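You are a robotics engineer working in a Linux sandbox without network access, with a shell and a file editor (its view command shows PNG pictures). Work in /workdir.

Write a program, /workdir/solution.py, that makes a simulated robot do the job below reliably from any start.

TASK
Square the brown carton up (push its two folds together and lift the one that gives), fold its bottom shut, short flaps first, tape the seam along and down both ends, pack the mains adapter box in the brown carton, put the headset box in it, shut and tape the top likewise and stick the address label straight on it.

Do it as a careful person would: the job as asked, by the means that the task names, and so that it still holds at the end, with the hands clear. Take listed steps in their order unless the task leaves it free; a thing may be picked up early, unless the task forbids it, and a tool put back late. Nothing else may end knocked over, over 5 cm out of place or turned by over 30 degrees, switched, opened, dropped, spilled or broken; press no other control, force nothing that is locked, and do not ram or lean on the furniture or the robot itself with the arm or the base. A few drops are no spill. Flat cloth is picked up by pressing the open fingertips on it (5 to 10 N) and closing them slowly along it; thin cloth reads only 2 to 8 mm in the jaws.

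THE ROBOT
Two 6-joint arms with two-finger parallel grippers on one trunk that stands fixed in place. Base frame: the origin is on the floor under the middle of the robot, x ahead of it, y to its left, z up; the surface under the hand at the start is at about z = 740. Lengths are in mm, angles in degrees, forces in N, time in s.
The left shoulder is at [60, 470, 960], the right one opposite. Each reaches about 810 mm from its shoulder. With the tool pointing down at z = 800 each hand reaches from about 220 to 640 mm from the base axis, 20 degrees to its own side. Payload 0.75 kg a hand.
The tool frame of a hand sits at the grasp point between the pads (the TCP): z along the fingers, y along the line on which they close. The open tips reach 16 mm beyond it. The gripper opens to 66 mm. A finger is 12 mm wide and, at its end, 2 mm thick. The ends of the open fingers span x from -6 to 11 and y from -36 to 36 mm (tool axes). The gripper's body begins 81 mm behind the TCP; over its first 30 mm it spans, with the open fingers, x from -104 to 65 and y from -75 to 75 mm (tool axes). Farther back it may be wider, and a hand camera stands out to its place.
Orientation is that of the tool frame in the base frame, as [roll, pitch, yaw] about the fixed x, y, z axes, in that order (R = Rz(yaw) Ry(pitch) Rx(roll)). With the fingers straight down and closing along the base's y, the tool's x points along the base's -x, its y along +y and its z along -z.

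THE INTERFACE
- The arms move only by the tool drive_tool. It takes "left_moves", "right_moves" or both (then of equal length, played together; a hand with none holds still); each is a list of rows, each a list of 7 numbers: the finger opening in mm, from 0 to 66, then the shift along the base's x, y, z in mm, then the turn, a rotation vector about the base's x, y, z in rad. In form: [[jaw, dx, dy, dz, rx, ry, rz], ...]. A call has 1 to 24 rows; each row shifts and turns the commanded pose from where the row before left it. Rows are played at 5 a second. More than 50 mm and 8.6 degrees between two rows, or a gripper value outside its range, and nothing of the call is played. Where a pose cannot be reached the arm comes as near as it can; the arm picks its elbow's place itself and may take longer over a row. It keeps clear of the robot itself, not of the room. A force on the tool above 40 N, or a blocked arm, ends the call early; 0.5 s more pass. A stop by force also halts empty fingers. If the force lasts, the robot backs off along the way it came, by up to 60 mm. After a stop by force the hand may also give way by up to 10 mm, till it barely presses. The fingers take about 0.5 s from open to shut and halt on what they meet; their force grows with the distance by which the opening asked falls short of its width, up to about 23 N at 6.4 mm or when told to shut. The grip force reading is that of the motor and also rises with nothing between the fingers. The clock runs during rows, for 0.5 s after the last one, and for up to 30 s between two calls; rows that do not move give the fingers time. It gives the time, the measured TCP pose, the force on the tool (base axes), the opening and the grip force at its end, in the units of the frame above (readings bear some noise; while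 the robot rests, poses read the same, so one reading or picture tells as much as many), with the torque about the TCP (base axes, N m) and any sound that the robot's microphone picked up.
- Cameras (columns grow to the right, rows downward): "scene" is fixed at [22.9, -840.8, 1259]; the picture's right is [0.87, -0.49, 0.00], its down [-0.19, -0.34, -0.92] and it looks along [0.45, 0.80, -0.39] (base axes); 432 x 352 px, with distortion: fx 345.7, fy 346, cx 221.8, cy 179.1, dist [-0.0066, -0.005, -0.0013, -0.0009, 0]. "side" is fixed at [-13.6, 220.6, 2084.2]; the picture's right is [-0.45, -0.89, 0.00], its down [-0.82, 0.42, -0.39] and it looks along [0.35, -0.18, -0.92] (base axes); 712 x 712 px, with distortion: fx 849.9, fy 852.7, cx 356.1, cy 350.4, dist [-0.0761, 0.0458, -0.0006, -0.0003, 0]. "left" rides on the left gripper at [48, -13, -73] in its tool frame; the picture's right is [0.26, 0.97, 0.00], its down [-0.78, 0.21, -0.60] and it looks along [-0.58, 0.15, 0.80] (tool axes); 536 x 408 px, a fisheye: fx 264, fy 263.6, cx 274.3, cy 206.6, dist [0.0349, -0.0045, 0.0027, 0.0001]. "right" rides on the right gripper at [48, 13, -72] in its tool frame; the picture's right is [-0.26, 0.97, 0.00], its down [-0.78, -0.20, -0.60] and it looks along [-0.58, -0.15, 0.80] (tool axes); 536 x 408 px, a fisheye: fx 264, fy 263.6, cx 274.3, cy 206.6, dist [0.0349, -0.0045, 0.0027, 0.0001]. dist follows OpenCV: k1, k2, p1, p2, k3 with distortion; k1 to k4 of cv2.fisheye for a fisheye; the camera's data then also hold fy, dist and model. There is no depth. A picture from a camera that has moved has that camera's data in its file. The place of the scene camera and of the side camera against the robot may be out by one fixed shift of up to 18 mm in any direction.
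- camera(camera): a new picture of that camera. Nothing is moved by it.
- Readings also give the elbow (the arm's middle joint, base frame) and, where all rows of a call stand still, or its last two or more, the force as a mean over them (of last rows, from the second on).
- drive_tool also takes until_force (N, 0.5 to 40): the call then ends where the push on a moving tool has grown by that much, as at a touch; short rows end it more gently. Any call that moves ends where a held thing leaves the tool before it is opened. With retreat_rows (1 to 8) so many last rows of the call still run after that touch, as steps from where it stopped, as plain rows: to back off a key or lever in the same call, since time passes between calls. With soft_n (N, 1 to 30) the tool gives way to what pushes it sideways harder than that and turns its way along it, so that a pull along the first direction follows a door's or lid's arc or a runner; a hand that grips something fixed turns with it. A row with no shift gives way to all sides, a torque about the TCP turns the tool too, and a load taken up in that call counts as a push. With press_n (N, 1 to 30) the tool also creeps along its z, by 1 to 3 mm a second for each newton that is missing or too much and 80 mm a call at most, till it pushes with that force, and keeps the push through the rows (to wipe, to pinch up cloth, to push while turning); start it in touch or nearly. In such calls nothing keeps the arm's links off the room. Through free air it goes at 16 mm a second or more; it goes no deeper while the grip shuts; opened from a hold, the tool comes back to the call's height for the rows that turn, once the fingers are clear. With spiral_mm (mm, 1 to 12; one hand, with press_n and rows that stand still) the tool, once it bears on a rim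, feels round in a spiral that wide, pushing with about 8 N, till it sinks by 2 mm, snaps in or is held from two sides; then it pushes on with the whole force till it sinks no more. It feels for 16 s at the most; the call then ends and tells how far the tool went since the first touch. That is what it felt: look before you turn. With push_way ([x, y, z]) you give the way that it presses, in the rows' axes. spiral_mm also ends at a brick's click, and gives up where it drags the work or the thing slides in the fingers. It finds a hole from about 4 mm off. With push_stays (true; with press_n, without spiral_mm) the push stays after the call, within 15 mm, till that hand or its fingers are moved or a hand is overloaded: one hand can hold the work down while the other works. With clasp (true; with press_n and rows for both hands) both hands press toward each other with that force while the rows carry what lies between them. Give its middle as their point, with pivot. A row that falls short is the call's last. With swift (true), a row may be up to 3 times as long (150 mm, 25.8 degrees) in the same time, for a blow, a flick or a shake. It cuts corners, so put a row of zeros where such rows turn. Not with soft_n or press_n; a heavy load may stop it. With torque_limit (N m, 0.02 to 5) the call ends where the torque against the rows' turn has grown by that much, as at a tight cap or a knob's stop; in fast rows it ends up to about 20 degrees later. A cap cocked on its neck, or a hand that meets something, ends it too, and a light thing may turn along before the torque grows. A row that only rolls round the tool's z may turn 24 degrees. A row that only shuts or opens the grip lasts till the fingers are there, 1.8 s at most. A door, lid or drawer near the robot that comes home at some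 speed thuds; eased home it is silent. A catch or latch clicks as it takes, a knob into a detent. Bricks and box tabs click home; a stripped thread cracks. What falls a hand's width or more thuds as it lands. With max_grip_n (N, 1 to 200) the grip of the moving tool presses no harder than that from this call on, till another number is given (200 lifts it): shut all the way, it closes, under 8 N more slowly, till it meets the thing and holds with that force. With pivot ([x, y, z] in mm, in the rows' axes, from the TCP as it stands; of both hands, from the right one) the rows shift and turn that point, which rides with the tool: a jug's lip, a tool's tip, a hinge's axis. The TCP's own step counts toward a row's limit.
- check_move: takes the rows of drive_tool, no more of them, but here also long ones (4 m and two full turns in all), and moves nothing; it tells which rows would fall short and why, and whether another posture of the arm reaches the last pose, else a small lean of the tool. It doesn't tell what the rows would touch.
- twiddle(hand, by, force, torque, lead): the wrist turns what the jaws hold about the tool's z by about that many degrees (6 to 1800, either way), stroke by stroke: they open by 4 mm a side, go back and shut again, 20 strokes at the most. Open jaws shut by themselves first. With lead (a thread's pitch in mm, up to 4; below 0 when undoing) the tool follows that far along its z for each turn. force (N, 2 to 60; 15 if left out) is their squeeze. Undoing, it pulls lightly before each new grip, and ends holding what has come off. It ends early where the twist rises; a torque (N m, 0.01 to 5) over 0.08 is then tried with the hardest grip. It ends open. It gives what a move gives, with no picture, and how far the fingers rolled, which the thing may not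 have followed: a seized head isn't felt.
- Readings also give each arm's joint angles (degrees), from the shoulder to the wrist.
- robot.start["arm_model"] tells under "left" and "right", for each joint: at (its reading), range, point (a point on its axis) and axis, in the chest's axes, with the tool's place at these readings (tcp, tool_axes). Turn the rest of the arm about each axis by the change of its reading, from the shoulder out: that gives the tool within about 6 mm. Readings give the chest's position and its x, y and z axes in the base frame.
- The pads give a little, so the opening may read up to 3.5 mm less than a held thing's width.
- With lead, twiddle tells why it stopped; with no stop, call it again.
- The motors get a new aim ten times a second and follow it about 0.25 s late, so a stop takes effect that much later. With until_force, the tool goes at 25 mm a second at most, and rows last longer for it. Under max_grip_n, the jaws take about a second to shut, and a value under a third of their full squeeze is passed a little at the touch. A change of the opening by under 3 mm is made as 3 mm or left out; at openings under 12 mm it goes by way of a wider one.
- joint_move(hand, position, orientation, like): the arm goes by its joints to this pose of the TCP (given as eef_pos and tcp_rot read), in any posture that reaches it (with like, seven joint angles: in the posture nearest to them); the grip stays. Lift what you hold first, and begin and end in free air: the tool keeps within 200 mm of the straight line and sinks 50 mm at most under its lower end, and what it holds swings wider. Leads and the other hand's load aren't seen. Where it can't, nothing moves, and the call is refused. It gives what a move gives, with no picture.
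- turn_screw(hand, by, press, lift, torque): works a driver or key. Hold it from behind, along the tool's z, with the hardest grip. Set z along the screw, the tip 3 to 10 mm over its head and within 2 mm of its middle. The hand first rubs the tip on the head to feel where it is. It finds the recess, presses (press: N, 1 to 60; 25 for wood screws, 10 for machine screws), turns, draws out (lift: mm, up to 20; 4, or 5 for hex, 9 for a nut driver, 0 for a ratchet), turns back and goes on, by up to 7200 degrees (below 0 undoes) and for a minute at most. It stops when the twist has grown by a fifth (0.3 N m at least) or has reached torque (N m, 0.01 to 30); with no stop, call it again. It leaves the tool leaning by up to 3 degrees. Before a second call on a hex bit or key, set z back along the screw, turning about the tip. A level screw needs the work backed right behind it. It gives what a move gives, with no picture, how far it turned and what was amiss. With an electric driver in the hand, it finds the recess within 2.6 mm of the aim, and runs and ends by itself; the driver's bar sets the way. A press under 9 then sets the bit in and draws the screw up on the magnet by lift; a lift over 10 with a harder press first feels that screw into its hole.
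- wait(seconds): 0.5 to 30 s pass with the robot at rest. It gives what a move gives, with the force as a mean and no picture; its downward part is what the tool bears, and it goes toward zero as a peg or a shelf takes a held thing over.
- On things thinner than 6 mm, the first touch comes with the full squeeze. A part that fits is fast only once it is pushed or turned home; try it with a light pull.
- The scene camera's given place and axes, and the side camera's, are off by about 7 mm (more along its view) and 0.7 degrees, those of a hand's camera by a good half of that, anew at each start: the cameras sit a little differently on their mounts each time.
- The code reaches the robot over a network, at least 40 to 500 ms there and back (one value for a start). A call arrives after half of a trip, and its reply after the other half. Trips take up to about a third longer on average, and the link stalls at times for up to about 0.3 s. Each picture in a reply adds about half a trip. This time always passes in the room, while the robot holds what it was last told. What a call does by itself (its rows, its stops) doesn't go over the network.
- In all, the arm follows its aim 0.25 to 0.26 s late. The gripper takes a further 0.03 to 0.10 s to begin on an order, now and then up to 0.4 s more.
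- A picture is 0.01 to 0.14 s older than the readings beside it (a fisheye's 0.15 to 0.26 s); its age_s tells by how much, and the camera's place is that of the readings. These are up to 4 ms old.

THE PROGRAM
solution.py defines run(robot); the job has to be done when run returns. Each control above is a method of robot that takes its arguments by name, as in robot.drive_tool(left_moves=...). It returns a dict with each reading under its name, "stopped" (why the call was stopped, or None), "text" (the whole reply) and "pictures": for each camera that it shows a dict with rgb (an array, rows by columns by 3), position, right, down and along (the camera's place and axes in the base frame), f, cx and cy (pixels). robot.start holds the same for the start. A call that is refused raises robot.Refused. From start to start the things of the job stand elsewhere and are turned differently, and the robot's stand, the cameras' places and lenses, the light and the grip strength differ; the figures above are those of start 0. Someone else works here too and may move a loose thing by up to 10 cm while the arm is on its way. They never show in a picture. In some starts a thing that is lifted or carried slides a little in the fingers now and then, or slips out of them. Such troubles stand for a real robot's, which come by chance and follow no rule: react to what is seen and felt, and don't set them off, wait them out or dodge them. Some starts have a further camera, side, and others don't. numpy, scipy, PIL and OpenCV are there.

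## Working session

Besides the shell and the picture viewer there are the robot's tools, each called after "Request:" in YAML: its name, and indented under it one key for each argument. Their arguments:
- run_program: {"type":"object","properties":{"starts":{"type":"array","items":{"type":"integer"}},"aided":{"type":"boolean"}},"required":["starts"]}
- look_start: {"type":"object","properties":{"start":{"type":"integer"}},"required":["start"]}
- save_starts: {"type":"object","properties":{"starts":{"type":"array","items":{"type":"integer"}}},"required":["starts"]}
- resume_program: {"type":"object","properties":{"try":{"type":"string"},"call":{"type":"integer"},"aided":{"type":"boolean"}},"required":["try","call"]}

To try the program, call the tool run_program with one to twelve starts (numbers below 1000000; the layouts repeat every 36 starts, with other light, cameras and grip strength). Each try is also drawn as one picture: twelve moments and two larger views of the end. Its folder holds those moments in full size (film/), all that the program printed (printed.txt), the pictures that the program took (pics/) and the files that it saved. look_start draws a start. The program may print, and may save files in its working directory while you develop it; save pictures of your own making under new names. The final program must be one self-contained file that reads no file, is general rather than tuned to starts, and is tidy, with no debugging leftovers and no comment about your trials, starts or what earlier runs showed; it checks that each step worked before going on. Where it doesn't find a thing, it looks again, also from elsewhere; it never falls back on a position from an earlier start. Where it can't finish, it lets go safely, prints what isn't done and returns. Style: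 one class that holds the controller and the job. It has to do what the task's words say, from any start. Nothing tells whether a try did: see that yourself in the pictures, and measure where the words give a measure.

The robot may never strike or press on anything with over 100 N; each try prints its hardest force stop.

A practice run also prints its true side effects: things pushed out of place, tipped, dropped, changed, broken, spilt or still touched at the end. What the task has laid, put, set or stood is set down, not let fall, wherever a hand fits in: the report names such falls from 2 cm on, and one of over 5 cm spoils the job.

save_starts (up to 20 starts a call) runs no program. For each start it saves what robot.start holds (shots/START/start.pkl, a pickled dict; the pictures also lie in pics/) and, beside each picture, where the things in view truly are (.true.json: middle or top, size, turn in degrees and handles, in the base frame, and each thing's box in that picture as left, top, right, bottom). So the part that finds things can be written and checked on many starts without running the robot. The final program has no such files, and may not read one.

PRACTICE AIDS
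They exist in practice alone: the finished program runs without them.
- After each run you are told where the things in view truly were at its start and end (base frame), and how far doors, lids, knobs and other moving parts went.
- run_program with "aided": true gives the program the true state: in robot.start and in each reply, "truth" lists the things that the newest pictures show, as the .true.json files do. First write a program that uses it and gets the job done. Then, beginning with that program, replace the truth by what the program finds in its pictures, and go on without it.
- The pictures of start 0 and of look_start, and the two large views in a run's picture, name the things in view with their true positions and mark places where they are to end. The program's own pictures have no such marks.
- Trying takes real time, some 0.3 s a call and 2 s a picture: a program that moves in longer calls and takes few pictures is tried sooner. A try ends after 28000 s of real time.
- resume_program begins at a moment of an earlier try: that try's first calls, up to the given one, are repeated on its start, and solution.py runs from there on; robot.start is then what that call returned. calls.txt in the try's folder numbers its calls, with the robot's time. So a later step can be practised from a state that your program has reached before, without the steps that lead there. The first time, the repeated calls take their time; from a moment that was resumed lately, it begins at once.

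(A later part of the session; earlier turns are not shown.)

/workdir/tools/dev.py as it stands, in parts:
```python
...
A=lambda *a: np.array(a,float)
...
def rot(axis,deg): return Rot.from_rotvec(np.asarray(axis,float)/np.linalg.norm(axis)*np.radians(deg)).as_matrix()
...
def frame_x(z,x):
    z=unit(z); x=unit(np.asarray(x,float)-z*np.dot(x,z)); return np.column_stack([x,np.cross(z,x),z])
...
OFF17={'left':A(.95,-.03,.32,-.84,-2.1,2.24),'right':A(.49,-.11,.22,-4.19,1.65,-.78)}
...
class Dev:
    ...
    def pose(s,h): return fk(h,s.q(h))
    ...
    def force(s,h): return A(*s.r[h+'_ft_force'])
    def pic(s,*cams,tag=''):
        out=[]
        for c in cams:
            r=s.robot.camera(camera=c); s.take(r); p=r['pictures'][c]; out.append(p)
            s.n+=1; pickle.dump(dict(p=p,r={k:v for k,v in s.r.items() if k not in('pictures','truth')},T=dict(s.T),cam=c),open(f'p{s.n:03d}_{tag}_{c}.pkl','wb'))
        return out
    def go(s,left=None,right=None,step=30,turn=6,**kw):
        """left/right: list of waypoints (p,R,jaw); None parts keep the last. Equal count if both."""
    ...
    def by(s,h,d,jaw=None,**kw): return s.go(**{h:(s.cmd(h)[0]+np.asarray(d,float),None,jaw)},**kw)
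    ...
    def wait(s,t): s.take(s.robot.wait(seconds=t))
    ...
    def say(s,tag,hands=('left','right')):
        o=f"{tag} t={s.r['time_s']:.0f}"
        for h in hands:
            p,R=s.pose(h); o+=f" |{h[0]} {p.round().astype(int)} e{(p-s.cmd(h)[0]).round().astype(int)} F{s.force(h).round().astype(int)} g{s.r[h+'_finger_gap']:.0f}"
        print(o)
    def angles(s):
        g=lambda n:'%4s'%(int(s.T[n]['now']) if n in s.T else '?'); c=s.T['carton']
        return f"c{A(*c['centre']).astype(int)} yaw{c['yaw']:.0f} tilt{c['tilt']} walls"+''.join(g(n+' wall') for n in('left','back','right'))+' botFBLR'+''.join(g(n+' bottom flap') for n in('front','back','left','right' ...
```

```bash
cd /workdir; cat tools/dev.py; cat solution.py
```

```text
import numpy as np, cv2, pickle, os, json
from scipy.spatial.transform import Rotation as Rot
np.set_printoptions(precision=1,suppress=True,linewidth=200)
A=lambda *a: np.array(a,float)
X,Y,Z=np.eye(3)
def rot(axis,deg): return Rot.from_rotvec(np.asarray(axis,float)/np.linalg.norm(axis)*np.radians(deg)).as_matrix()
def unit(v): v=np.asarray(v,float); return v/np.linalg.norm(v)
def frame(z,y):
    z=unit(z); y=unit(np.asarray(y,float)-z*np.dot(y,z)); return np.column_stack([np.cross(y,z),y,z])
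def frame_x(z,x):
    z=unit(z); x=unit(np.asarray(x,float)-z*np.dot(x,z)); return np.column_stack([x,np.cross(z,x),z])
DOWN=np.diag([-1.,1,-1])
SH={'left':A(60,470,960),'right':A(60,-470,960)}
SG={'left':-1,'right':1}
LO=A(-175,-104,2,-175,-105,-175); HI=A(175,70,178,175,126,175)
def fk(h,q,full=False):
    s=SG[h]; R1=rot(Z,s*q[0]); el=SH[h]+R1@rot(Y,q[1])@A(60,0,300)
    R3=R1@rot(Y,q[1]+q[2]); w=el+R3[:,2]*300
    R=R3@rot(Z,s*q[3])@rot(Y,q[4])@rot(Z,s*q[5]); p=w+R[:,2]*199.7
    return (p,R,el,w) if full else (p,R)
def ik(h,p,R,like=None,both=False):
    s=SG[h]; w=p-R[:,2]*199.7-SH[h]; az=np.degrees(np.arctan2(w[1],w[0])); r=np.hypot(w[0],w[1]); d=np.linalg.norm(w); a=305.94;b=300
    if d>a+b: return None
    base=np.degrees(np.arctan2(r,w[2])); al=np.degrees(np.arccos((a*a+d*d-b*b)/(2*a*d))); be=np.degrees(np.arccos((b*b+d*d-a*a)/(2*b*d)))
    q2=base-al-11.31; q3=base+be-q2
    M=(rot(Z,az)@rot(Y,q2+q3)).T@R; out=[]
    for sg in (1,-1):
        q5=sg*np.degrees(np.arccos(np.clip(M[2,2],-1,1))); q4=np.degrees(np.arctan2(sg*M[1,2],sg*M[0,2])); q6=np.degrees(np.arctan2(sg*M[2,1],-sg*M[2,0]))
        out.append(A(s*az,q2,q3,s*q4,q5,s*q6))
    if both: return out
    if like is None: return out[0]
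    return min(out,key=lambda q:np.abs(q-like).sum())
def margin(q): return -99 if q is None else float(np.minimum(q-LO,HI-q).min())
def project(c,P):
    P=np.atleast_2d(P)-c['position']; x=P@c['right']; y=P@c['down']; z=P@c['along']; k=c['dist']
    if c['model']=='fisheye':
        r=np.hypot(x,y)+1e-9; t=np.arctan2(r,z); t2=t*t; td=t*(1+t2*(k[0]+t2*(k[1]+t2*(k[2]+t2*k[3])))); u,v=x/r*td,y/r*td
    else:
        x=x/z;y=y/z; r2=x*x+y*y; g=1+r2*(k[0]+r2*(k[1]+r2*k[4])); u=x*g+2*k[2]*x*y+k[3]*(r2+2*x*x); v=y*g+k[2]*(r2+2*y*y)+2*k[3]*x*y
    return np.stack([c['cx']+c['f']*u,c['cy']+c['fy']*v],-1)
def rays(c,uv):
    uv=np.atleast_2d(uv).astype(float); u=(uv[:,0]-c['cx'])/c['f']; v=(uv[:,1]-c['cy'])/c['fy']; k=c['dist']
    if c['model']=='fisheye':
        td=np.hypot(u,v)+1e-9; t=td.copy()
        for _ in range(8): t2=t*t; t=td/(1+t2*(k[0]+t2*(k[1]+t2*(k[2]+t2*k[3]))))
        d=np.stack([u/td*np.sin(t),v/td*np.sin(t),np.cos(t)],-1)
    else:
        x,y=u.copy(),v.copy()
        for _ in range(8):
            r2=x*x+y*y; g=1+r2*(k[0]+r2*(k[1]+r2*k[4])); x,y=(u-2*k[2]*x*y-k[3]*(r2+2*x*x))/g,(v-k[2]*(r2+2*y*y)-2*k[3]*x*y)/g
        d=np.stack([x,y,np.ones_like(x)],-1); d/=np.linalg.norm(d,axis=1)[:,None]
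    return d@np.array([c['right'],c['down'],c['along']])
def onplane(c,uv,z):
    d=rays(c,uv); return c['position']+d*((z-c['position'][2])/d[:,2])[:,None]
def ortho(c,x0,x1,y0,y1,z,res=1.):
    xs=np.arange(x1,x0,-res); ys=np.arange(y1,y0,-res); XX,YY=np.meshgrid(xs,ys,indexing='ij')
    P=np.stack([XX,YY,np.full_like(XX,z)],-1).reshape(-1,3); uv=project(c,P); uv[(P-c['position'])@c['along']<1]=-9
    return cv2.remap(c['rgb'],uv.reshape(*XX.shape,2).astype(np.float32),None,cv2.INTER_CUBIC)
def watchdog(limit):
    import threading,sys
    def end(): print('WATCHDOG'); sys.stdout.flush(); os._exit(3)
    t=threading.Timer(limit,end); t.daemon=True; t.start()
OFF17={'left':A(.95,-.03,.32,-.84,-2.1,2.24),'right':A(.49,-.11,.22,-4.19,1.65,-.78)}
def slerp(Ra,Rb,t): return Rot.from_rotvec(Rot.from_matrix(Rb@Ra.T).as_rotvec()*t).as_matrix()@Ra
class Dev:
    def __init__(s,robot,off=None,limit=420):
        watchdog(limit)
        s.robot=robot; s.r=robot.start; s.cq={}; s.jaw={}; s.T={}; s.n=0; s.off=off or {h:np.zeros(6) for h in SH}
        s.take(robot.start)
        for h in SH: s.sync(h); s.jaw[h]=66. if s.r[h+'_finger_gap']>62 else 0.
    def take(s,r):
        if 'left_eef_pos' in r: s.r=r
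        for t in r.get('truth') or []: s.T[t['name'].replace('brown carton ','').replace('brown ','')]=t
    def sync(s,h): s.cq[h]=s.q(h)
    def q(s,h): return np.delete(A(*s.r[h+'_joint angles']),2)+s.off[h]
    def pose(s,h): return fk(h,s.q(h))
    def cmd(s,h): return fk(h,s.cq[h])
    def force(s,h): return A(*s.r[h+'_ft_force'])
    def pic(s,*cams,tag=''):
        out=[]
        for c in cams:
            r=s.robot.camera(camera=c); s.take(r); p=r['pictures'][c]; out.append(p)
            s.n+=1; pickle.dump(dict(p=p,r={k:v for k,v in s.r.items() if k not in('pictures','truth')},T=dict(s.T),cam=c),open(f'p{s.n:03d}_{tag}_{c}.pkl','wb'))
        return out
    def go(s,left=None,right=None,step=30,turn=6,**kw):
        """left/right: list of waypoints (p,R,jaw); None parts keep the last. Equal count if both."""
        W={h:w for h,w in (('left',left),('right',right)) if w is not None}
        W={h:(w if isinstance(w,list) else [w]) for h,w in W.items()}
        rows={h:[] for h in W}; cur={h:s.cmd(h) for h in W}; Q={h:[s.cq[h]] for h in W}
        for i in range(len(next(iter(W.values())))):
            D={}
            for h in W:
                w=tuple(W[h][i])+(None,)*3; p=cur[h][0] if w[0] is None else np.asarray(w[0],float); R=cur[h][1] if w[1] is None else w[1]
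                if w[2] is not None: s.jaw[h]=float(w[2])
                D[h]=(cur[h],(p,R)); cur[h]=(p,R)
            n=max(1,*[int(np.ceil(max(np.linalg.norm(b[0]-a[0])/step,np.degrees(Rot.from_matrix(b[1]@a[1].T).magnitude())/turn)-1e-6)) for a,b in D.values()])
            for h,(a,b) in D.items():
                for t in np.arange(1,n+1)/n:
                    q=ik(h,a[0]+(b[0]-a[0])*t,slerp(a[1],b[1],t),Q[h][-1])
                    if q is None or margin(q-s.off[h])<0 or np.abs(q-Q[h][-1]).max()>60: raise RuntimeError(f'{h} unreachable wp{i} t{t:.2f} {b[0]} q={q} from {Q[h][-1]}')
                    p0,R0=fk(h,Q[h][-1]-s.off[h]); p1,R1=fk(h,q-s.off[h]); Q[h].append(q)
                    rows[h].append([s.jaw[h],*map(float,p1-p0),*map(float,Rot.from_matrix(R1@R0.T).as_rotvec())])
        N=len(next(iter(rows.values())))
        for i in range(0,N,24):
            r=s.robot.drive_tool(**{h+'_moves':rows[h][i:i+24] for h in W},**kw); s.take(r)
            extra={k:v for k,v in r.items() if k not in s.robot.start and k!='truth' and 'joints allow' not in k and 'mean force' not in k}
            if r['stopped'] or extra: print('  !',str(r['stopped'] or extra)[:170])
            if r['stopped'] or any('out of reach' in k for k in extra):
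                for h in W: s.sync(h)
                return r['stopped'] or 'short'
        for h in W: s.cq[h]=Q[h][-1]
    def one(s,h,*w,**kw): return s.go(**{h:list(w[0]) if isinstance(w[0],list) else w},**kw)
    def by(s,h,d,jaw=None,**kw): return s.go(**{h:(s.cmd(h)[0]+np.asarray(d,float),None,jaw)},**kw)
    def trim(s,h,p=None,n=1):
        p=s.cmd(h)[0] if p is None else p
        for _ in range(n): s.by(h,p-s.pose(h)[0])
    def grip(s,h,jaw,**kw): return s.go(**{h:[(None,None,jaw)]*3},**kw)
    def wait(s,t): s.take(s.robot.wait(seconds=t))
    def jm(s,h,p,R,like=None):
        q=ik(h,p,R,s.cq[h] if like is None else like); p,R=fk(h,q-s.off[h])
        r=s.robot.joint_move(hand=h,position=[float(v) for v in p],orientation=[float(v) for v in Rot.from_matrix(R).as_euler('xyz',degrees=True)],like=[float(v) for v in np.insert(q-s.off[h],2,0)]); s.take(r); s.cq[h]=q
        if r['stopped']: print('  !',r['stopped'])
    def say(s,tag,hands=('left','right')):
        o=f"{tag} t={s.r['time_s']:.0f}"
        for h in hands:
            p,R=s.pose(h); o+=f" |{h[0]} {p.round().astype(int)} e{(p-s.cmd(h)[0]).round().astype(int)} F{s.force(h).round().astype(int)} g{s.r[h+'_finger_gap']:.0f}"
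        print(o)
    def angles(s):
        g=lambda n:'%4s'%(int(s.T[n]['now']) if n in s.T else '?'); c=s.T['carton']
        return f"c{A(*c['centre']).astype(int)} yaw{c['yaw']:.0f} tilt{c['tilt']} walls"+''.join(g(n+' wall') for n in('left','back','right'))+' botFBLR'+''.join(g(n+' bottom flap') for n in('front','back','left','right'))+' top'+''.join(g(n+' top flap') for n in('front','back','left','right'))
import sys; sys.path.insert(0,'/workdir/tools')
from dev import *
def run(robot):
    d=Dev(robot,OFF17)
    def hand(h,e,tilt,mode):
        # e: horizontal push direction. returns R, jaw, offset of lowest/leading point
        z=np.sin(np.radians(tilt))*e-np.cos(np.radians(tilt))*Z
        if mode in'oc': R=frame_x(z,-e); pts=[(11,0,16),(-1,0,16),(-6,0,3)]
        if mode=='f': R=frame_x(z,e); pts=[(11,0,16),(-1,0,16),(12,0,3)]
        if mode=='y': R=frame_x(z,-X); pts=[(5,2,16),(5,-2,16)]
        P=np.array(pts)@R.T; return R,(66 if mode=='o' else 0),e*(P@e).max()+Z*P[:,2].min()
    for lt,lm,rt,rm,rz in ((25,'o',25,'o',0),(25,'o',25,'c',0),(25,'o',25,'c',4),(25,'o',25,'y',0),(25,'o',25,'y',6),(25,'y',25,'o',0),(10,'o',10,'o',0),(32,'o',35,'o',0),(15,'y',15,'y',0)):
        c=d.T['carton']; e=rot(Z,c['yaw'])@X; c=A(*c['centre'][:2],740); L=c-112*e; Rr=c+262*e
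        RL,jl,ol=hand('left',e,lt,lm); RR,jr,orr=hand('right',-e,rt,rm)
        pl=lambda s,z:(L+e*s+Z*z-ol,RL,jl); pr=lambda s,z:(Rr-e*s+Z*z-orr,RR,jr)
        d.go(left=pl(-12,60),right=pr(-12,60),step=40,turn=8); d.go(left=pl(-12,8),right=pr(-12,8),step=15)
        zl=pl(0,8)[0][2]-d.pose('left')[0][2]+1; zr=pr(0,8)[0][2]-d.pose('right')[0][2]+1+rz
        d.go(left=pl(-12,zl),right=pr(-12,zr)); d.go(left=pl(14,zl),right=pr(14,zr),step=5)
        d.go(right=pr(20,45),step=8); F=[]
        for s in range(26,62,6):
            F.append((int(d.force('left')@-e),int(d.force('right')@e),d.T['carton']['tilt']))
            if d.T['left wall']['now']>8: break
            if d.go(left=pl(8+s/2,zl),right=pr(s,45),step=6): break
        print((lt,lm,rt,rm,rz),'wall',d.T['left wall']['now'],F)
        d.go(left=pl(0,zl),right=pr(0,20),step=8); d.go(left=pl(-12,10),right=pr(-25,15),step=8); d.go(left=pl(-12,60),right=pr(-25,60))
```

View /workdir/start0/pics/000_side.png

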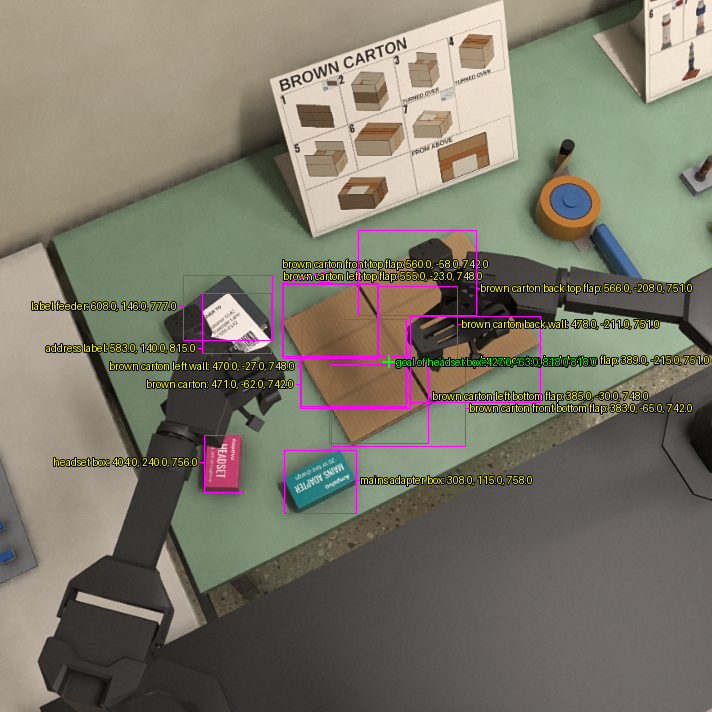

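```bash
cd /workdir; cat > tools/sq.py <<'E'
from dev import *
def runno(): return int(os.path.basename(os.getcwd()).split('_')[0])
def hand(e,tilt,mode='o'):
    z=np.sin(np.radians(tilt))*e-np.cos(np.radians(tilt))*Z
    R=frame_x(z,-e); P=np.array([(11,0,16),(-1,0,16),(-6,0,3)])@R.T
    return R,(66 if mode=='o' else 0),e*(P@e).max()+Z*P[:,2].min()
class Sq:
    def __init__(s,d,lt=15,rt=25):
        s.d=d; c=d.T['carton']; s.e=e=rot(Z,c['yaw'])@X; s.n=rot(Z,90)@e; s.c=A(*c['centre'][:2],740); s.L=s.c-112*e; s.F=s.c+262*e
        s.RL,_,s.ol=hand(e,lt); s.RR,_,s.orr=hand(-e,rt)
    def pl(s,a,z): return (s.L+s.e*a+Z*z-s.ol,s.RL,66)
    def pr(s,a,z): return (s.F-s.e*a+Z*z-s.orr,s.RR,66)
    def arc(s,th,inn=0,dn=0):
        t=np.radians(th); return s.pr(152-152*np.cos(t)+inn,152*np.sin(t)-dn)
    def pop(s):
        d=s.d; pl,pr=s.pl,s.pr
        d.go(left=pl(-12,60),right=pr(-12,60),step=40,turn=8); d.go(left=pl(-12,8),right=pr(-12,8),step=15)
        s.zl=zl=pl(0,8)[0][2]-d.pose('left')[0][2]+1; zr=pr(0,8)[0][2]-d.pose('right')[0][2]+1
        d.go(left=pl(-12,zl),right=pr(-12,zr)); d.go(left=pl(14,zl),right=pr(14,zr),step=5)
        d.go(right=pr(20,45),step=8)
        for a in range(26,62,6):
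            if d.T['left wall']['now']>8: break
            if d.go(left=pl(8+a/2,zl),right=pr(a,45),step=6): break
        d.go(left=[pl(12,zl)]*4,right=[s.arc(t,14) for t in(30,40,50,60)],step=12)
E
cat > solution.py <<'E'
import sys; sys.path.insert(0,'/workdir/tools')
from sq import *
def run(robot):
    d=Dev(robot,OFF17); k=runno()%3
    q=Sq(d); q.pop(); print(d.angles()); d.say('60')
    d.go(right=q.arc(70,12,10),step=8); print(d.angles()); d.say('70')
    d.pic('right','scene',tag='a')
    d.go(left=[q.pl(-15,20),q.pl(-60,120),q.pl(-150,150)]); print(d.angles()); d.say('free')
    for th in range(80,(91,111,136)[k],10 if k<2 else 11):
        d.go(right=q.arc(th,6,14),step=8); print(th,d.angles()); d.say('',['right'])
    d.pic('right','scene',tag='b'); d.wait((25,2,2)[k])
    d.go(right=q.arc(th-8,0,0),step=4);print(d.angles())
    d.go(right=q.arc(th-20,-10,-15),step=6);print(d.angles())
    d.by('right',A(0,-60,50));print(d.angles()); d.wait(10); print(d.angles()); d.pic('scene',tag='c')
E
```

```text
(no output)
```

Request:
run_program:
  starts: [17,17,17]
  aided: true

```text
start 17: the program ran to its end; ended at 53 s after 26 calls; force stops 0; side effects: none; picture: runs/014_start17/film.png
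truly, at the start (base frame, mm): brown carton middle [366.0, 0.0, 742.0], turned -90.0 degrees; mains adapter box middle [370.0, 208.0, 758.0], turned -178.0 degrees; brown carton inside top [321.0, 0.0, 818.0], turned -90.0 degrees; headset box middle [370.0, 327.0, 756.0], turned 116.0 degrees; address label middle [481.0, 255.0, 815.0], turned -90.0 degrees; brown carton front bottom flap middle [277.0, 0.0, 742.0], turned to 0.0 degrees (shut 90.0, open 0.0); brown carton left bottom flap middle [281.0, 35.0, 748.0], turned to 0.0 degrees (shut 90.0, open 0.0); brown carton left wall middle [366.0, 35.0, 748.0], turned to 2.0 degrees (shut 90.0, open 0.0); brown carton back bottom flap middle [277.0, -150.0, 751.0], turned to 0.0 degrees (shut 90.0, open 0.0); brown carton back wall middle [366.0, -150.0, 751.0], turned to 178.0 degrees (shut 90.0, open 0.0); brown carton left top flap middle [451.0, 35.0, 748.0], turned to 0.0 degrees (shut 90.0, open 0.0); brown carton front top flap middle [455.0, 0.0, 742.0], turned to 0.0 degrees (shut 90.0, open 0.0); brown carton back top flap middle [455.0, -150.0, 751.0], turned to 0.0 degrees (shut 90.0, open 0.0); label feeder middle [507.0, 255.0, 777.0], turned -90.0 degrees; blue tape gun middle [400.0, -411.0, 769.0], turned 10.0 degrees
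truly, at the end (base frame, mm): brown carton middle [358.0, 72.0, 742.0], turned -88.0 degrees; mains adapter box middle [370.0, 212.0, 758.0], turned -178.0 degrees; brown carton inside top [313.0, 70.0, 818.0], turned -88.0 degrees; headset box middle [370.0, 327.0, 756.0], turned 116.0 degrees; address label middle [481.0, 255.0, 815.0], turned -90.0 degrees; brown carton back wall middle [363.0, -68.0, 799.0], turned to 159.2 degrees (shut 90.0, open 0.0); brown carton back top flap middle [452.0, -65.0, 799.0], turned to 0.0 degrees (shut 90.0, open 0.0); brown carton right wall middle [364.0, -109.0, 769.0], turned to 20.8 degrees (shut 90.0, open 0.0); brown carton back bottom flap middle [274.0, -71.0, 799.0], turned to 0.0 degrees (shut 90.0, open 0.0); label feeder middle [507.0, 255.0, 777.0], turned -90.0 degrees; brown carton right top flap middle [449.0, -106.0, 769.0], turned to -0.0 degrees (shut 90.0, open 0.0); brown carton right bottom flap middle [280.0, -112.0, 768.0], turned to -0.0 degrees (shut 90.0, open 0.0); brown carton left wall middle [357.0, 113.0, 772.0], turned to 20.8 degrees (shut 90.0, open 0.0); brown carton left top flap middle [442.0, 115.0, 772.0], turned to 0.0 degrees (shut 90.0, open 0.0); brown carton left bottom flap middle [272.0, 110.0, 772.0], turned to 0.0 degrees (shut 90.0, open 0.0); brown carton front top flap middle [447.0, 75.0, 742.0], turned to 0.1 degrees (shut 90.0, open 0.0)
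truly, parts that move: brown carton front bottom flap turns from 90 (shut) to 0 (open) degrees: 0 at the start, 0 to 0.7 on the way, 0.7 at the end; brown carton left bottom flap turns from 90 (shut) to 0 (open) degrees: 0 at the start, 0 to 0 on the way, 0 at the end; brown carton left wall turns from 90 (shut) to 0 (open) degrees: 2 at the start, 2 to 62.6 on the way, 20.8 at the end; brown carton back bottom flap turns from 90 (shut) to 0 (open) degrees: 0 at the start, 0 to 0 on the way, 0 at the end; brown carton back wall turns from 90 (shut) to 0 (open) degrees: 178 at the start, 117.4 to 178 on the way, 159.2 at the end; brown carton left top flap turns from 90 (shut) to 0 (open) degrees: 0 at the start, 0 to 0 on the way, 0 at the end; brown carton front top flap turns from 90 (shut) to 0 (open) degrees: 0 at the start, 0 to 0.1 on the way, 0.1 at the end; brown carton back top flap turns from 90 (shut) to 0 (open) degrees: 0 at the start, 0 to 0 on the way, 0 at the end
c[371   0 743] yaw-89 tilt0 walls  61 118   ? botFBLR   0   0   0   ? top   0   0   0   ?
60 t=16 |l [374 118 757] e[ 8 11  2] F[3 5 8] g66 |r [ 371 -196  891] e[  5 -16   1] F[ -5 -11   0] g66
c[375   1 742] yaw-88 tilt0 walls  62 117   ? botFBLR   0   0   0   ? top   0   0   0   ?
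70 t=17 |l [376 119 758] e[10 12  2] F[2 8 8] g66 |r [ 378 -193  891] e[ 12 -35  -1] F[-10 -27   6] g66
c[358  72 742] yaw-88 tilt0 walls  20 159  20 botFBLR   0   0   0   0 top   0   0   0   0
free t=21 |l [365 267 907] e[-1 -2 -2] F[ 5 -4 -2] g66 |r [ 363 -161  896] e[-3 -4  4] F[-5 -4  0] g66
80 c[358  72 742] yaw-88 tilt0 walls  20 159  20 botFBLR   0   0   0   0 top   0   0   0   0
 t=23 |r [ 364 -142  899] e[-2 -4  4] F[-7 -5  0] g66
91 c[358  72 742] yaw-88 tilt0 walls  20 159  20 botFBLR   0   0   0   0 top   0   0   0   0
 t=24 |r [ 364 -113  900] e[-2 -4  3] F[-6 -6  0] g66
102 c[358  72 742] yaw-88 tilt0 walls  20 159  20 botFBLR   0   0   0   0 top   0   0   0   0
 t=26 |r [365 -84 897] e[-1 -4  3] F[-6 -7 -1] g66
113 c[358  72 742] yaw-88 tilt0 walls  20 159  20 botFBLR   0   0   0   0 top   0   0   0   0
 t=28 |r [365 -56 888] e[-1 -4  3] F[-5 -7  0] g66
124 c[358  72 742] yaw-88 tilt0 walls  20 159  20 botFBLR   0   0   0   0 top   0   0   0   0
 t=29 |r [365 -31 873] e[-1 -4  2] F[-6 -8  1] g66
135 c[358  72 742] yaw-88 tilt0 walls  20 159  20 botFBLR   0   0   0   0 top   0   0   0   0
 t=31 |r [364  -9 854] e[-2 -5  2] F[-6 -8  1] g66
c[358  72 742] yaw-88 tilt0 walls  20 159  20 botFBLR   0   0   0   0 top   0   0   0   0
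c[358  72 742] yaw-88 tilt0 walls  20 159  20 botFBLR   0   0   0   0 top   0   0   0   0
c[358  72 742] yaw-88 tilt0 walls  20 159  20 botFBLR   0   0   0   0 top   0   0   0   0
c[358  72 742] yaw-88 tilt0 walls  20 159  20 botFBLR   0   0   0   0 top   0   0   0   0
```

View /workdir/runs/014_start17/film.png

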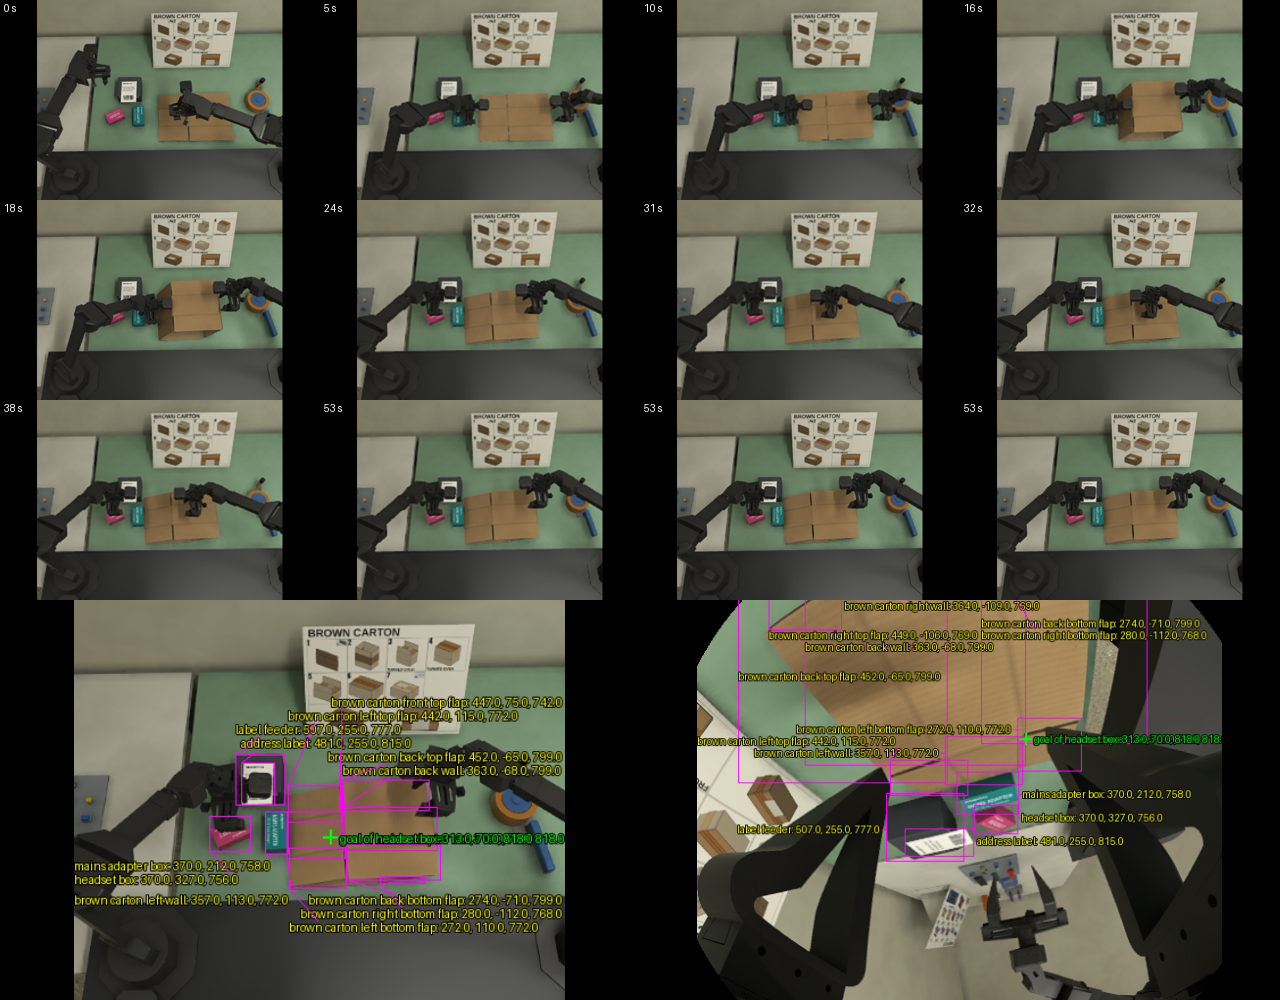

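```bash
cd /workdir; cat runs/009_start17/printed.txt | cut -c1-170 | tail -30; cat runs/009_start17/calls.txt | cut -c1-100 | tail -14
```

```text
(60, 0) t=13 |l [371 129 760] e[ 5 18  0] F[-3 11  7] g66 |r [ 373 -193  886] e[  7 -10   4] F[ 1 -6  0] g66
c[370   9 742] yaw-90 tilt0 walls  63 117   ? botF
(90, 65) t=16 |l [369 119 818] e[ 3  7 -7] F[ 4  3 -4] g66 |r [ 374 -155  901] e[  8 -13   6] F[-4 -8  3] g66
c[367   3 742] yaw-89 tilt0 walls  80  99   ? botF
(30, 0) t=21 |l [363 113 766] e[-3  1  6] F[-6  6  9] g66 |r [ 366 -233  838] e[ 0  1 10] F[0 0 2] g66
c[361  35 742] yaw-89 tilt0 walls   2 178   ? botF
(120, 90) t=28 |l [362 113 843] e[-4  1 -6] F[ 4 -2 -5] g66 |r [364 -78 903] e[-2 -4  3] F[-6 -4  2] g66
c[362  33 742] yaw-89 tilt0 walls   2 177   ? botF
(70, 0) t=32 |l [362 113 767] e[-4  2  7] F[-7  5  9] g66 |r [ 366 -158  893] e[0 1 1] F[ 6  4 -4] g66
c[363  31 742] yaw-89 tilt0 walls   2 178   ? botF
c[364  49 742] yaw-89 tilt0 walls   2 177   ? botFBLR   0   0   0   0 top   0   0   0   0
c[364  49 742] yaw-89 tilt0 walls   2 177   ? botFBLR   0   0   0   0 top   0   0   0   0
2 6.4 s drive_tool
3 9.1 s drive_tool
4 13.3 s drive_tool
5 16.0 s drive_tool
6 16.4 s camera
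7 20.6 s drive_tool
8 21.0 s camera
9 26.8 s drive_tool
10 28.1 s drive_tool
11 28.4 s camera
12 32.4 s drive_tool
13 35.9 s drive_tool
14 46.8 s wait
15 47.1 s camera
```

```bash
cd /workdir; cat > solution.py <<'E'
import sys; sys.path.insert(0,'/workdir/tools')
from sq import *
def run(robot):
    d=Dev(robot,OFF17)
    q=Sq(d,25,20); q.pop(); print(d.angles()); d.say('60')
    d.go(left=q.pl(10,q.zl),right=q.arc(68,6,12),step=8); print(d.angles()); d.say('70')
    d.go(left=q.pl(0,q.zl),right=q.arc(72,2,20),step=8); print(d.angles()); d.say('72')
    d.pic('right','scene',tag='a')
    d.go(left=q.pl(-15,10),step=5); print(d.angles()); d.say('free')
    d.go(left=[q.pl(-60,120),q.pl(-150,150)]); print(d.angles()); d.say('free')
    for th in (80,90,100,110,120,130):
        d.go(right=q.arc(th,2,20),step=8); print(th,d.angles()[:45]); d.say('',['right'])
    d.pic('right','scene',tag='b')
    for th,dn in ((120,10),(110,0),(100,-5),(90,-10),(80,-15)):
        d.go(right=q.arc(th,0,dn),step=6);print(d.angles()[:45])
    d.by('right',A(0,-60,50));print(d.angles()); d.wait(10); print(d.angles()); d.pic('scene',tag='c')
E
```

```text
(no output)
```

Request:
run_program:
  starts: [17]
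  aided: true

```text
start 17: the program ran to its end; ended at 56 s after 29 calls; force stops 0; side effects: none; picture: runs/015_start17/film.png
truly, at the start (base frame, mm): brown carton middle [366.0, 0.0, 742.0], turned -90.0 degrees; mains adapter box middle [370.0, 208.0, 758.0], turned -178.0 degrees; brown carton inside top [321.0, 0.0, 818.0], turned -90.0 degrees; headset box middle [370.0, 327.0, 756.0], turned 116.0 degrees; address label middle [481.0, 255.0, 815.0], turned -90.0 degrees; brown carton front bottom flap middle [277.0, 0.0, 742.0], turned to 0.0 degrees (shut 90.0, open 0.0); brown carton left bottom flap middle [281.0, 35.0, 748.0], turned to 0.0 degrees (shut 90.0, open 0.0); brown carton left wall middle [366.0, 35.0, 748.0], turned to 2.0 degrees (shut 90.0, open 0.0); brown carton back bottom flap middle [277.0, -150.0, 751.0], turned to 0.0 degrees (shut 90.0, open 0.0); brown carton back wall middle [366.0, -150.0, 751.0], turned to 178.0 degrees (shut 90.0, open 0.0); brown carton left top flap middle [451.0, 35.0, 748.0], turned to 0.0 degrees (shut 90.0, open 0.0); brown carton front top flap middle [455.0, 0.0, 742.0], turned to 0.0 degrees (shut 90.0, open 0.0); brown carton back top flap middle [455.0, -150.0, 751.0], turned to 0.0 degrees (shut 90.0, open 0.0); label feeder middle [507.0, 255.0, 777.0], turned -90.0 degrees; blue tape gun middle [400.0, -411.0, 769.0], turned 10.0 degrees
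truly, at the end (base frame, mm): brown carton middle [362.0, 59.0, 742.0], turned -88.0 degrees; mains adapter box middle [370.0, 208.0, 758.0], turned -178.0 degrees; brown carton inside top [318.0, 57.0, 818.0], turned -88.0 degrees; headset box middle [370.0, 327.0, 756.0], turned 116.0 degrees; address label middle [481.0, 255.0, 815.0], turned -90.0 degrees; brown carton back wall middle [368.0, -75.0, 811.0], turned to 154.0 degrees (shut 90.0, open 0.0); label feeder middle [507.0, 255.0, 777.0], turned -90.0 degrees; brown carton right wall middle [370.0, -119.0, 775.0], turned to 26.0 degrees (shut 90.0, open 0.0); brown carton left wall middle [360.0, 103.0, 778.0], turned to 26.0 degrees (shut 90.0, open 0.0); brown carton back bottom flap middle [279.0, -79.0, 811.0], turned to 0.0 degrees (shut 90.0, open 0.0); brown carton back top flap middle [457.0, -72.0, 811.0], turned to 0.0 degrees (shut 90.0, open 0.0); brown carton right bottom flap middle [285.0, -122.0, 775.0], turned to -0.0 degrees (shut 90.0, open 0.0); brown carton left top flap middle [445.0, 106.0, 778.0], turned to 0.0 degrees (shut 90.0, open 0.0); brown carton right top flap middle [455.0, -115.0, 775.0], turned to -0.0 degrees (shut 90.0, open 0.0); brown carton left bottom flap middle [275.0, 99.0, 778.0], turned to 0.0 degrees (shut 90.0, open 0.0); brown carton front top flap middle [451.0, 63.0, 742.0], turned to 0.3 degrees (shut 90.0, open 0.0)
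truly, parts that move: brown carton front bottom flap turns from 90 (shut) to 0 (open) degrees: 0 at the start, 0 to 0.4 on the way, 0.4 at the end; brown carton left bottom flap turns from 90 (shut) to 0 (open) degrees: 0 at the start, 0 to 0 on the way, 0 at the end; brown carton left wall turns from 90 (shut) to 0 (open) degrees: 2 at the start, 2 to 73.5 on the way, 26 at the end; brown carton back bottom flap turns from 90 (shut) to 0 (open) degrees: 0 at the start, 0 to 0 on the way, 0 at the end; brown carton back wall turns from 90 (shut) to 0 (open) degrees: 178 at the start, 106.5 to 178 on the way, 154 at the end; brown carton left top flap turns from 90 (shut) to 0 (open) degrees: 0 at the start, 0 to 0 on the way, 0 at the end; brown carton front top flap turns from 90 (shut) to 0 (open) degrees: 0 at the start, 0 to 0.3 on the way, 0.3 at the end; brown carton back top flap turns from 90 (shut) to 0 (open) degrees: 0 at the start, 0 to 0 on the way, 0 at the end
c[368  -1 744] yaw-89 tilt1 walls  66 113   ? botFBLR   0   0   0   ? top   0   0   0   ?
60 t=15 |l [372 119 759] e[ 6 11  1] F[1 5 7] g66 |r [ 369 -187  895] e[ 3 -9  4] F[-6 -8  0] g66
c[368  -1 743] yaw-89 tilt1 walls  71 108   ? botFBLR   0   0   0   ? top   0   0   0   ?
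70 t=16 |l [372 119 758] e[6 9 0] F[4 2 4] g66 |r [ 369 -177  899] e[ 3 -9 11] F[ -6 -11  11] g66
c[367   1 743] yaw-88 tilt1 walls  73 106   ? botFBLR   0   0   0   ? top   0   0   0   ?
72 t=17 |l [369 122 758] e[3 2 0] F[ 8 -6  0] g66 |r [ 371 -169  901] e[ 5 -8 18] F[ -8 -13  17] g66
c[369  19 742] yaw-88 tilt0 walls  65 114  65 botFBLR   0   0   0   0 top   0   0   0   0
free t=20 |l [363 139 762] e[-3  4 -7] F[ 6 -4 -4] g66 |r [ 372 -169  894] e[ 6 -7 11] F[ 0 -4  7] g66
c[362  59 742] yaw-88 tilt0 walls  26 154  26 botFBLR   0   0   0   0 top   0   0   0   0
free t=23 |l [365 268 908] e[-1 -1 -1] F[ 6 -3 -2] g66 |r [ 368 -164  891] e[ 2 -3  8] F[1 0 3] g66
80 c[362  59 742] yaw-88 tilt0 walls  26 154  26
 t=24 |r [ 365 -145  892] e[-1 -4  4] F[-6 -4  0] g66
90 c[362  59 742] yaw-88 tilt0 walls  26 154  26
 t=26 |r [ 365 -120  894] e[-1 -5  3] F[-6 -6 -1] g66
100 c[362  59 742] yaw-88 tilt0 walls  26 154  26
 t=27 |r [366 -94 892] e[ 0 -5  4] F[-7 -7  0] g66
110 c[362  59 742] yaw-88 tilt0 walls  26 154  26
 t=29 |r [365 -68 885] e[-1 -5  3] F[-6 -7  0] g66
120 c[362  59 742] yaw-88 tilt0 walls  26 154  26
 t=31 |r [364 -44 872] e[-2 -5  1] F[-6 -8  0] g66
130 c[362  59 742] yaw-88 tilt0 walls  26 154  26
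 t=32 |r [365 -22 857] e[-1 -5  2] F[-7 -8  1] g66
c[362  59 742] yaw-88 tilt0 walls  26 154  26
c[362  59 742] yaw-88 tilt0 walls  26 154  26
c[362  59 742] yaw-88 tilt0 walls  26 154  26
c[362  59 742] yaw-88 tilt0 walls  26 154  26
c[362  59 742] yaw-88 tilt0 walls  26 154  26
c[362  59 742] yaw-88 tilt0 walls  26 154  26 botFBLR   0   0   0   0 top   0   0   0   0
c[362  59 742] yaw-88 tilt0 walls  26 154  26 botFBLR   0   0   0   0 top   0   0   0   0
```

```bash
cd /workdir; cat > solution.py <<'E'
import sys; sys.path.insert(0,'/workdir/tools')
from sq import *
def run(robot):
    d=Dev(robot,OFF17)
    q=Sq(d,25,20); q.pop()
    d.go(left=q.pl(10,q.zl),right=q.arc(70,8,6),step=8); print(d.angles()[:45]); d.say('70')
    d.pic('scene',tag='a')
    d.wait(30); d.wait(30); print(d.angles()[:45]); d.say('70')
    for th,a in ((68,4),(66,0),(62,0),(58,0),(54,0),(50,0),(46,0),(42,0),(38,0),(34,0),(30,0)):
        d.go(left=q.pl(a,q.zl),right=q.arc(th,a-4,0),step=6);print(th,d.angles()[:45],d.force('right'))
    d.by('right',A(0,-60,50));print(d.angles()); d.wait(20); print(d.angles()); d.pic('scene',tag='c')
E
```

```text
(no output)
```

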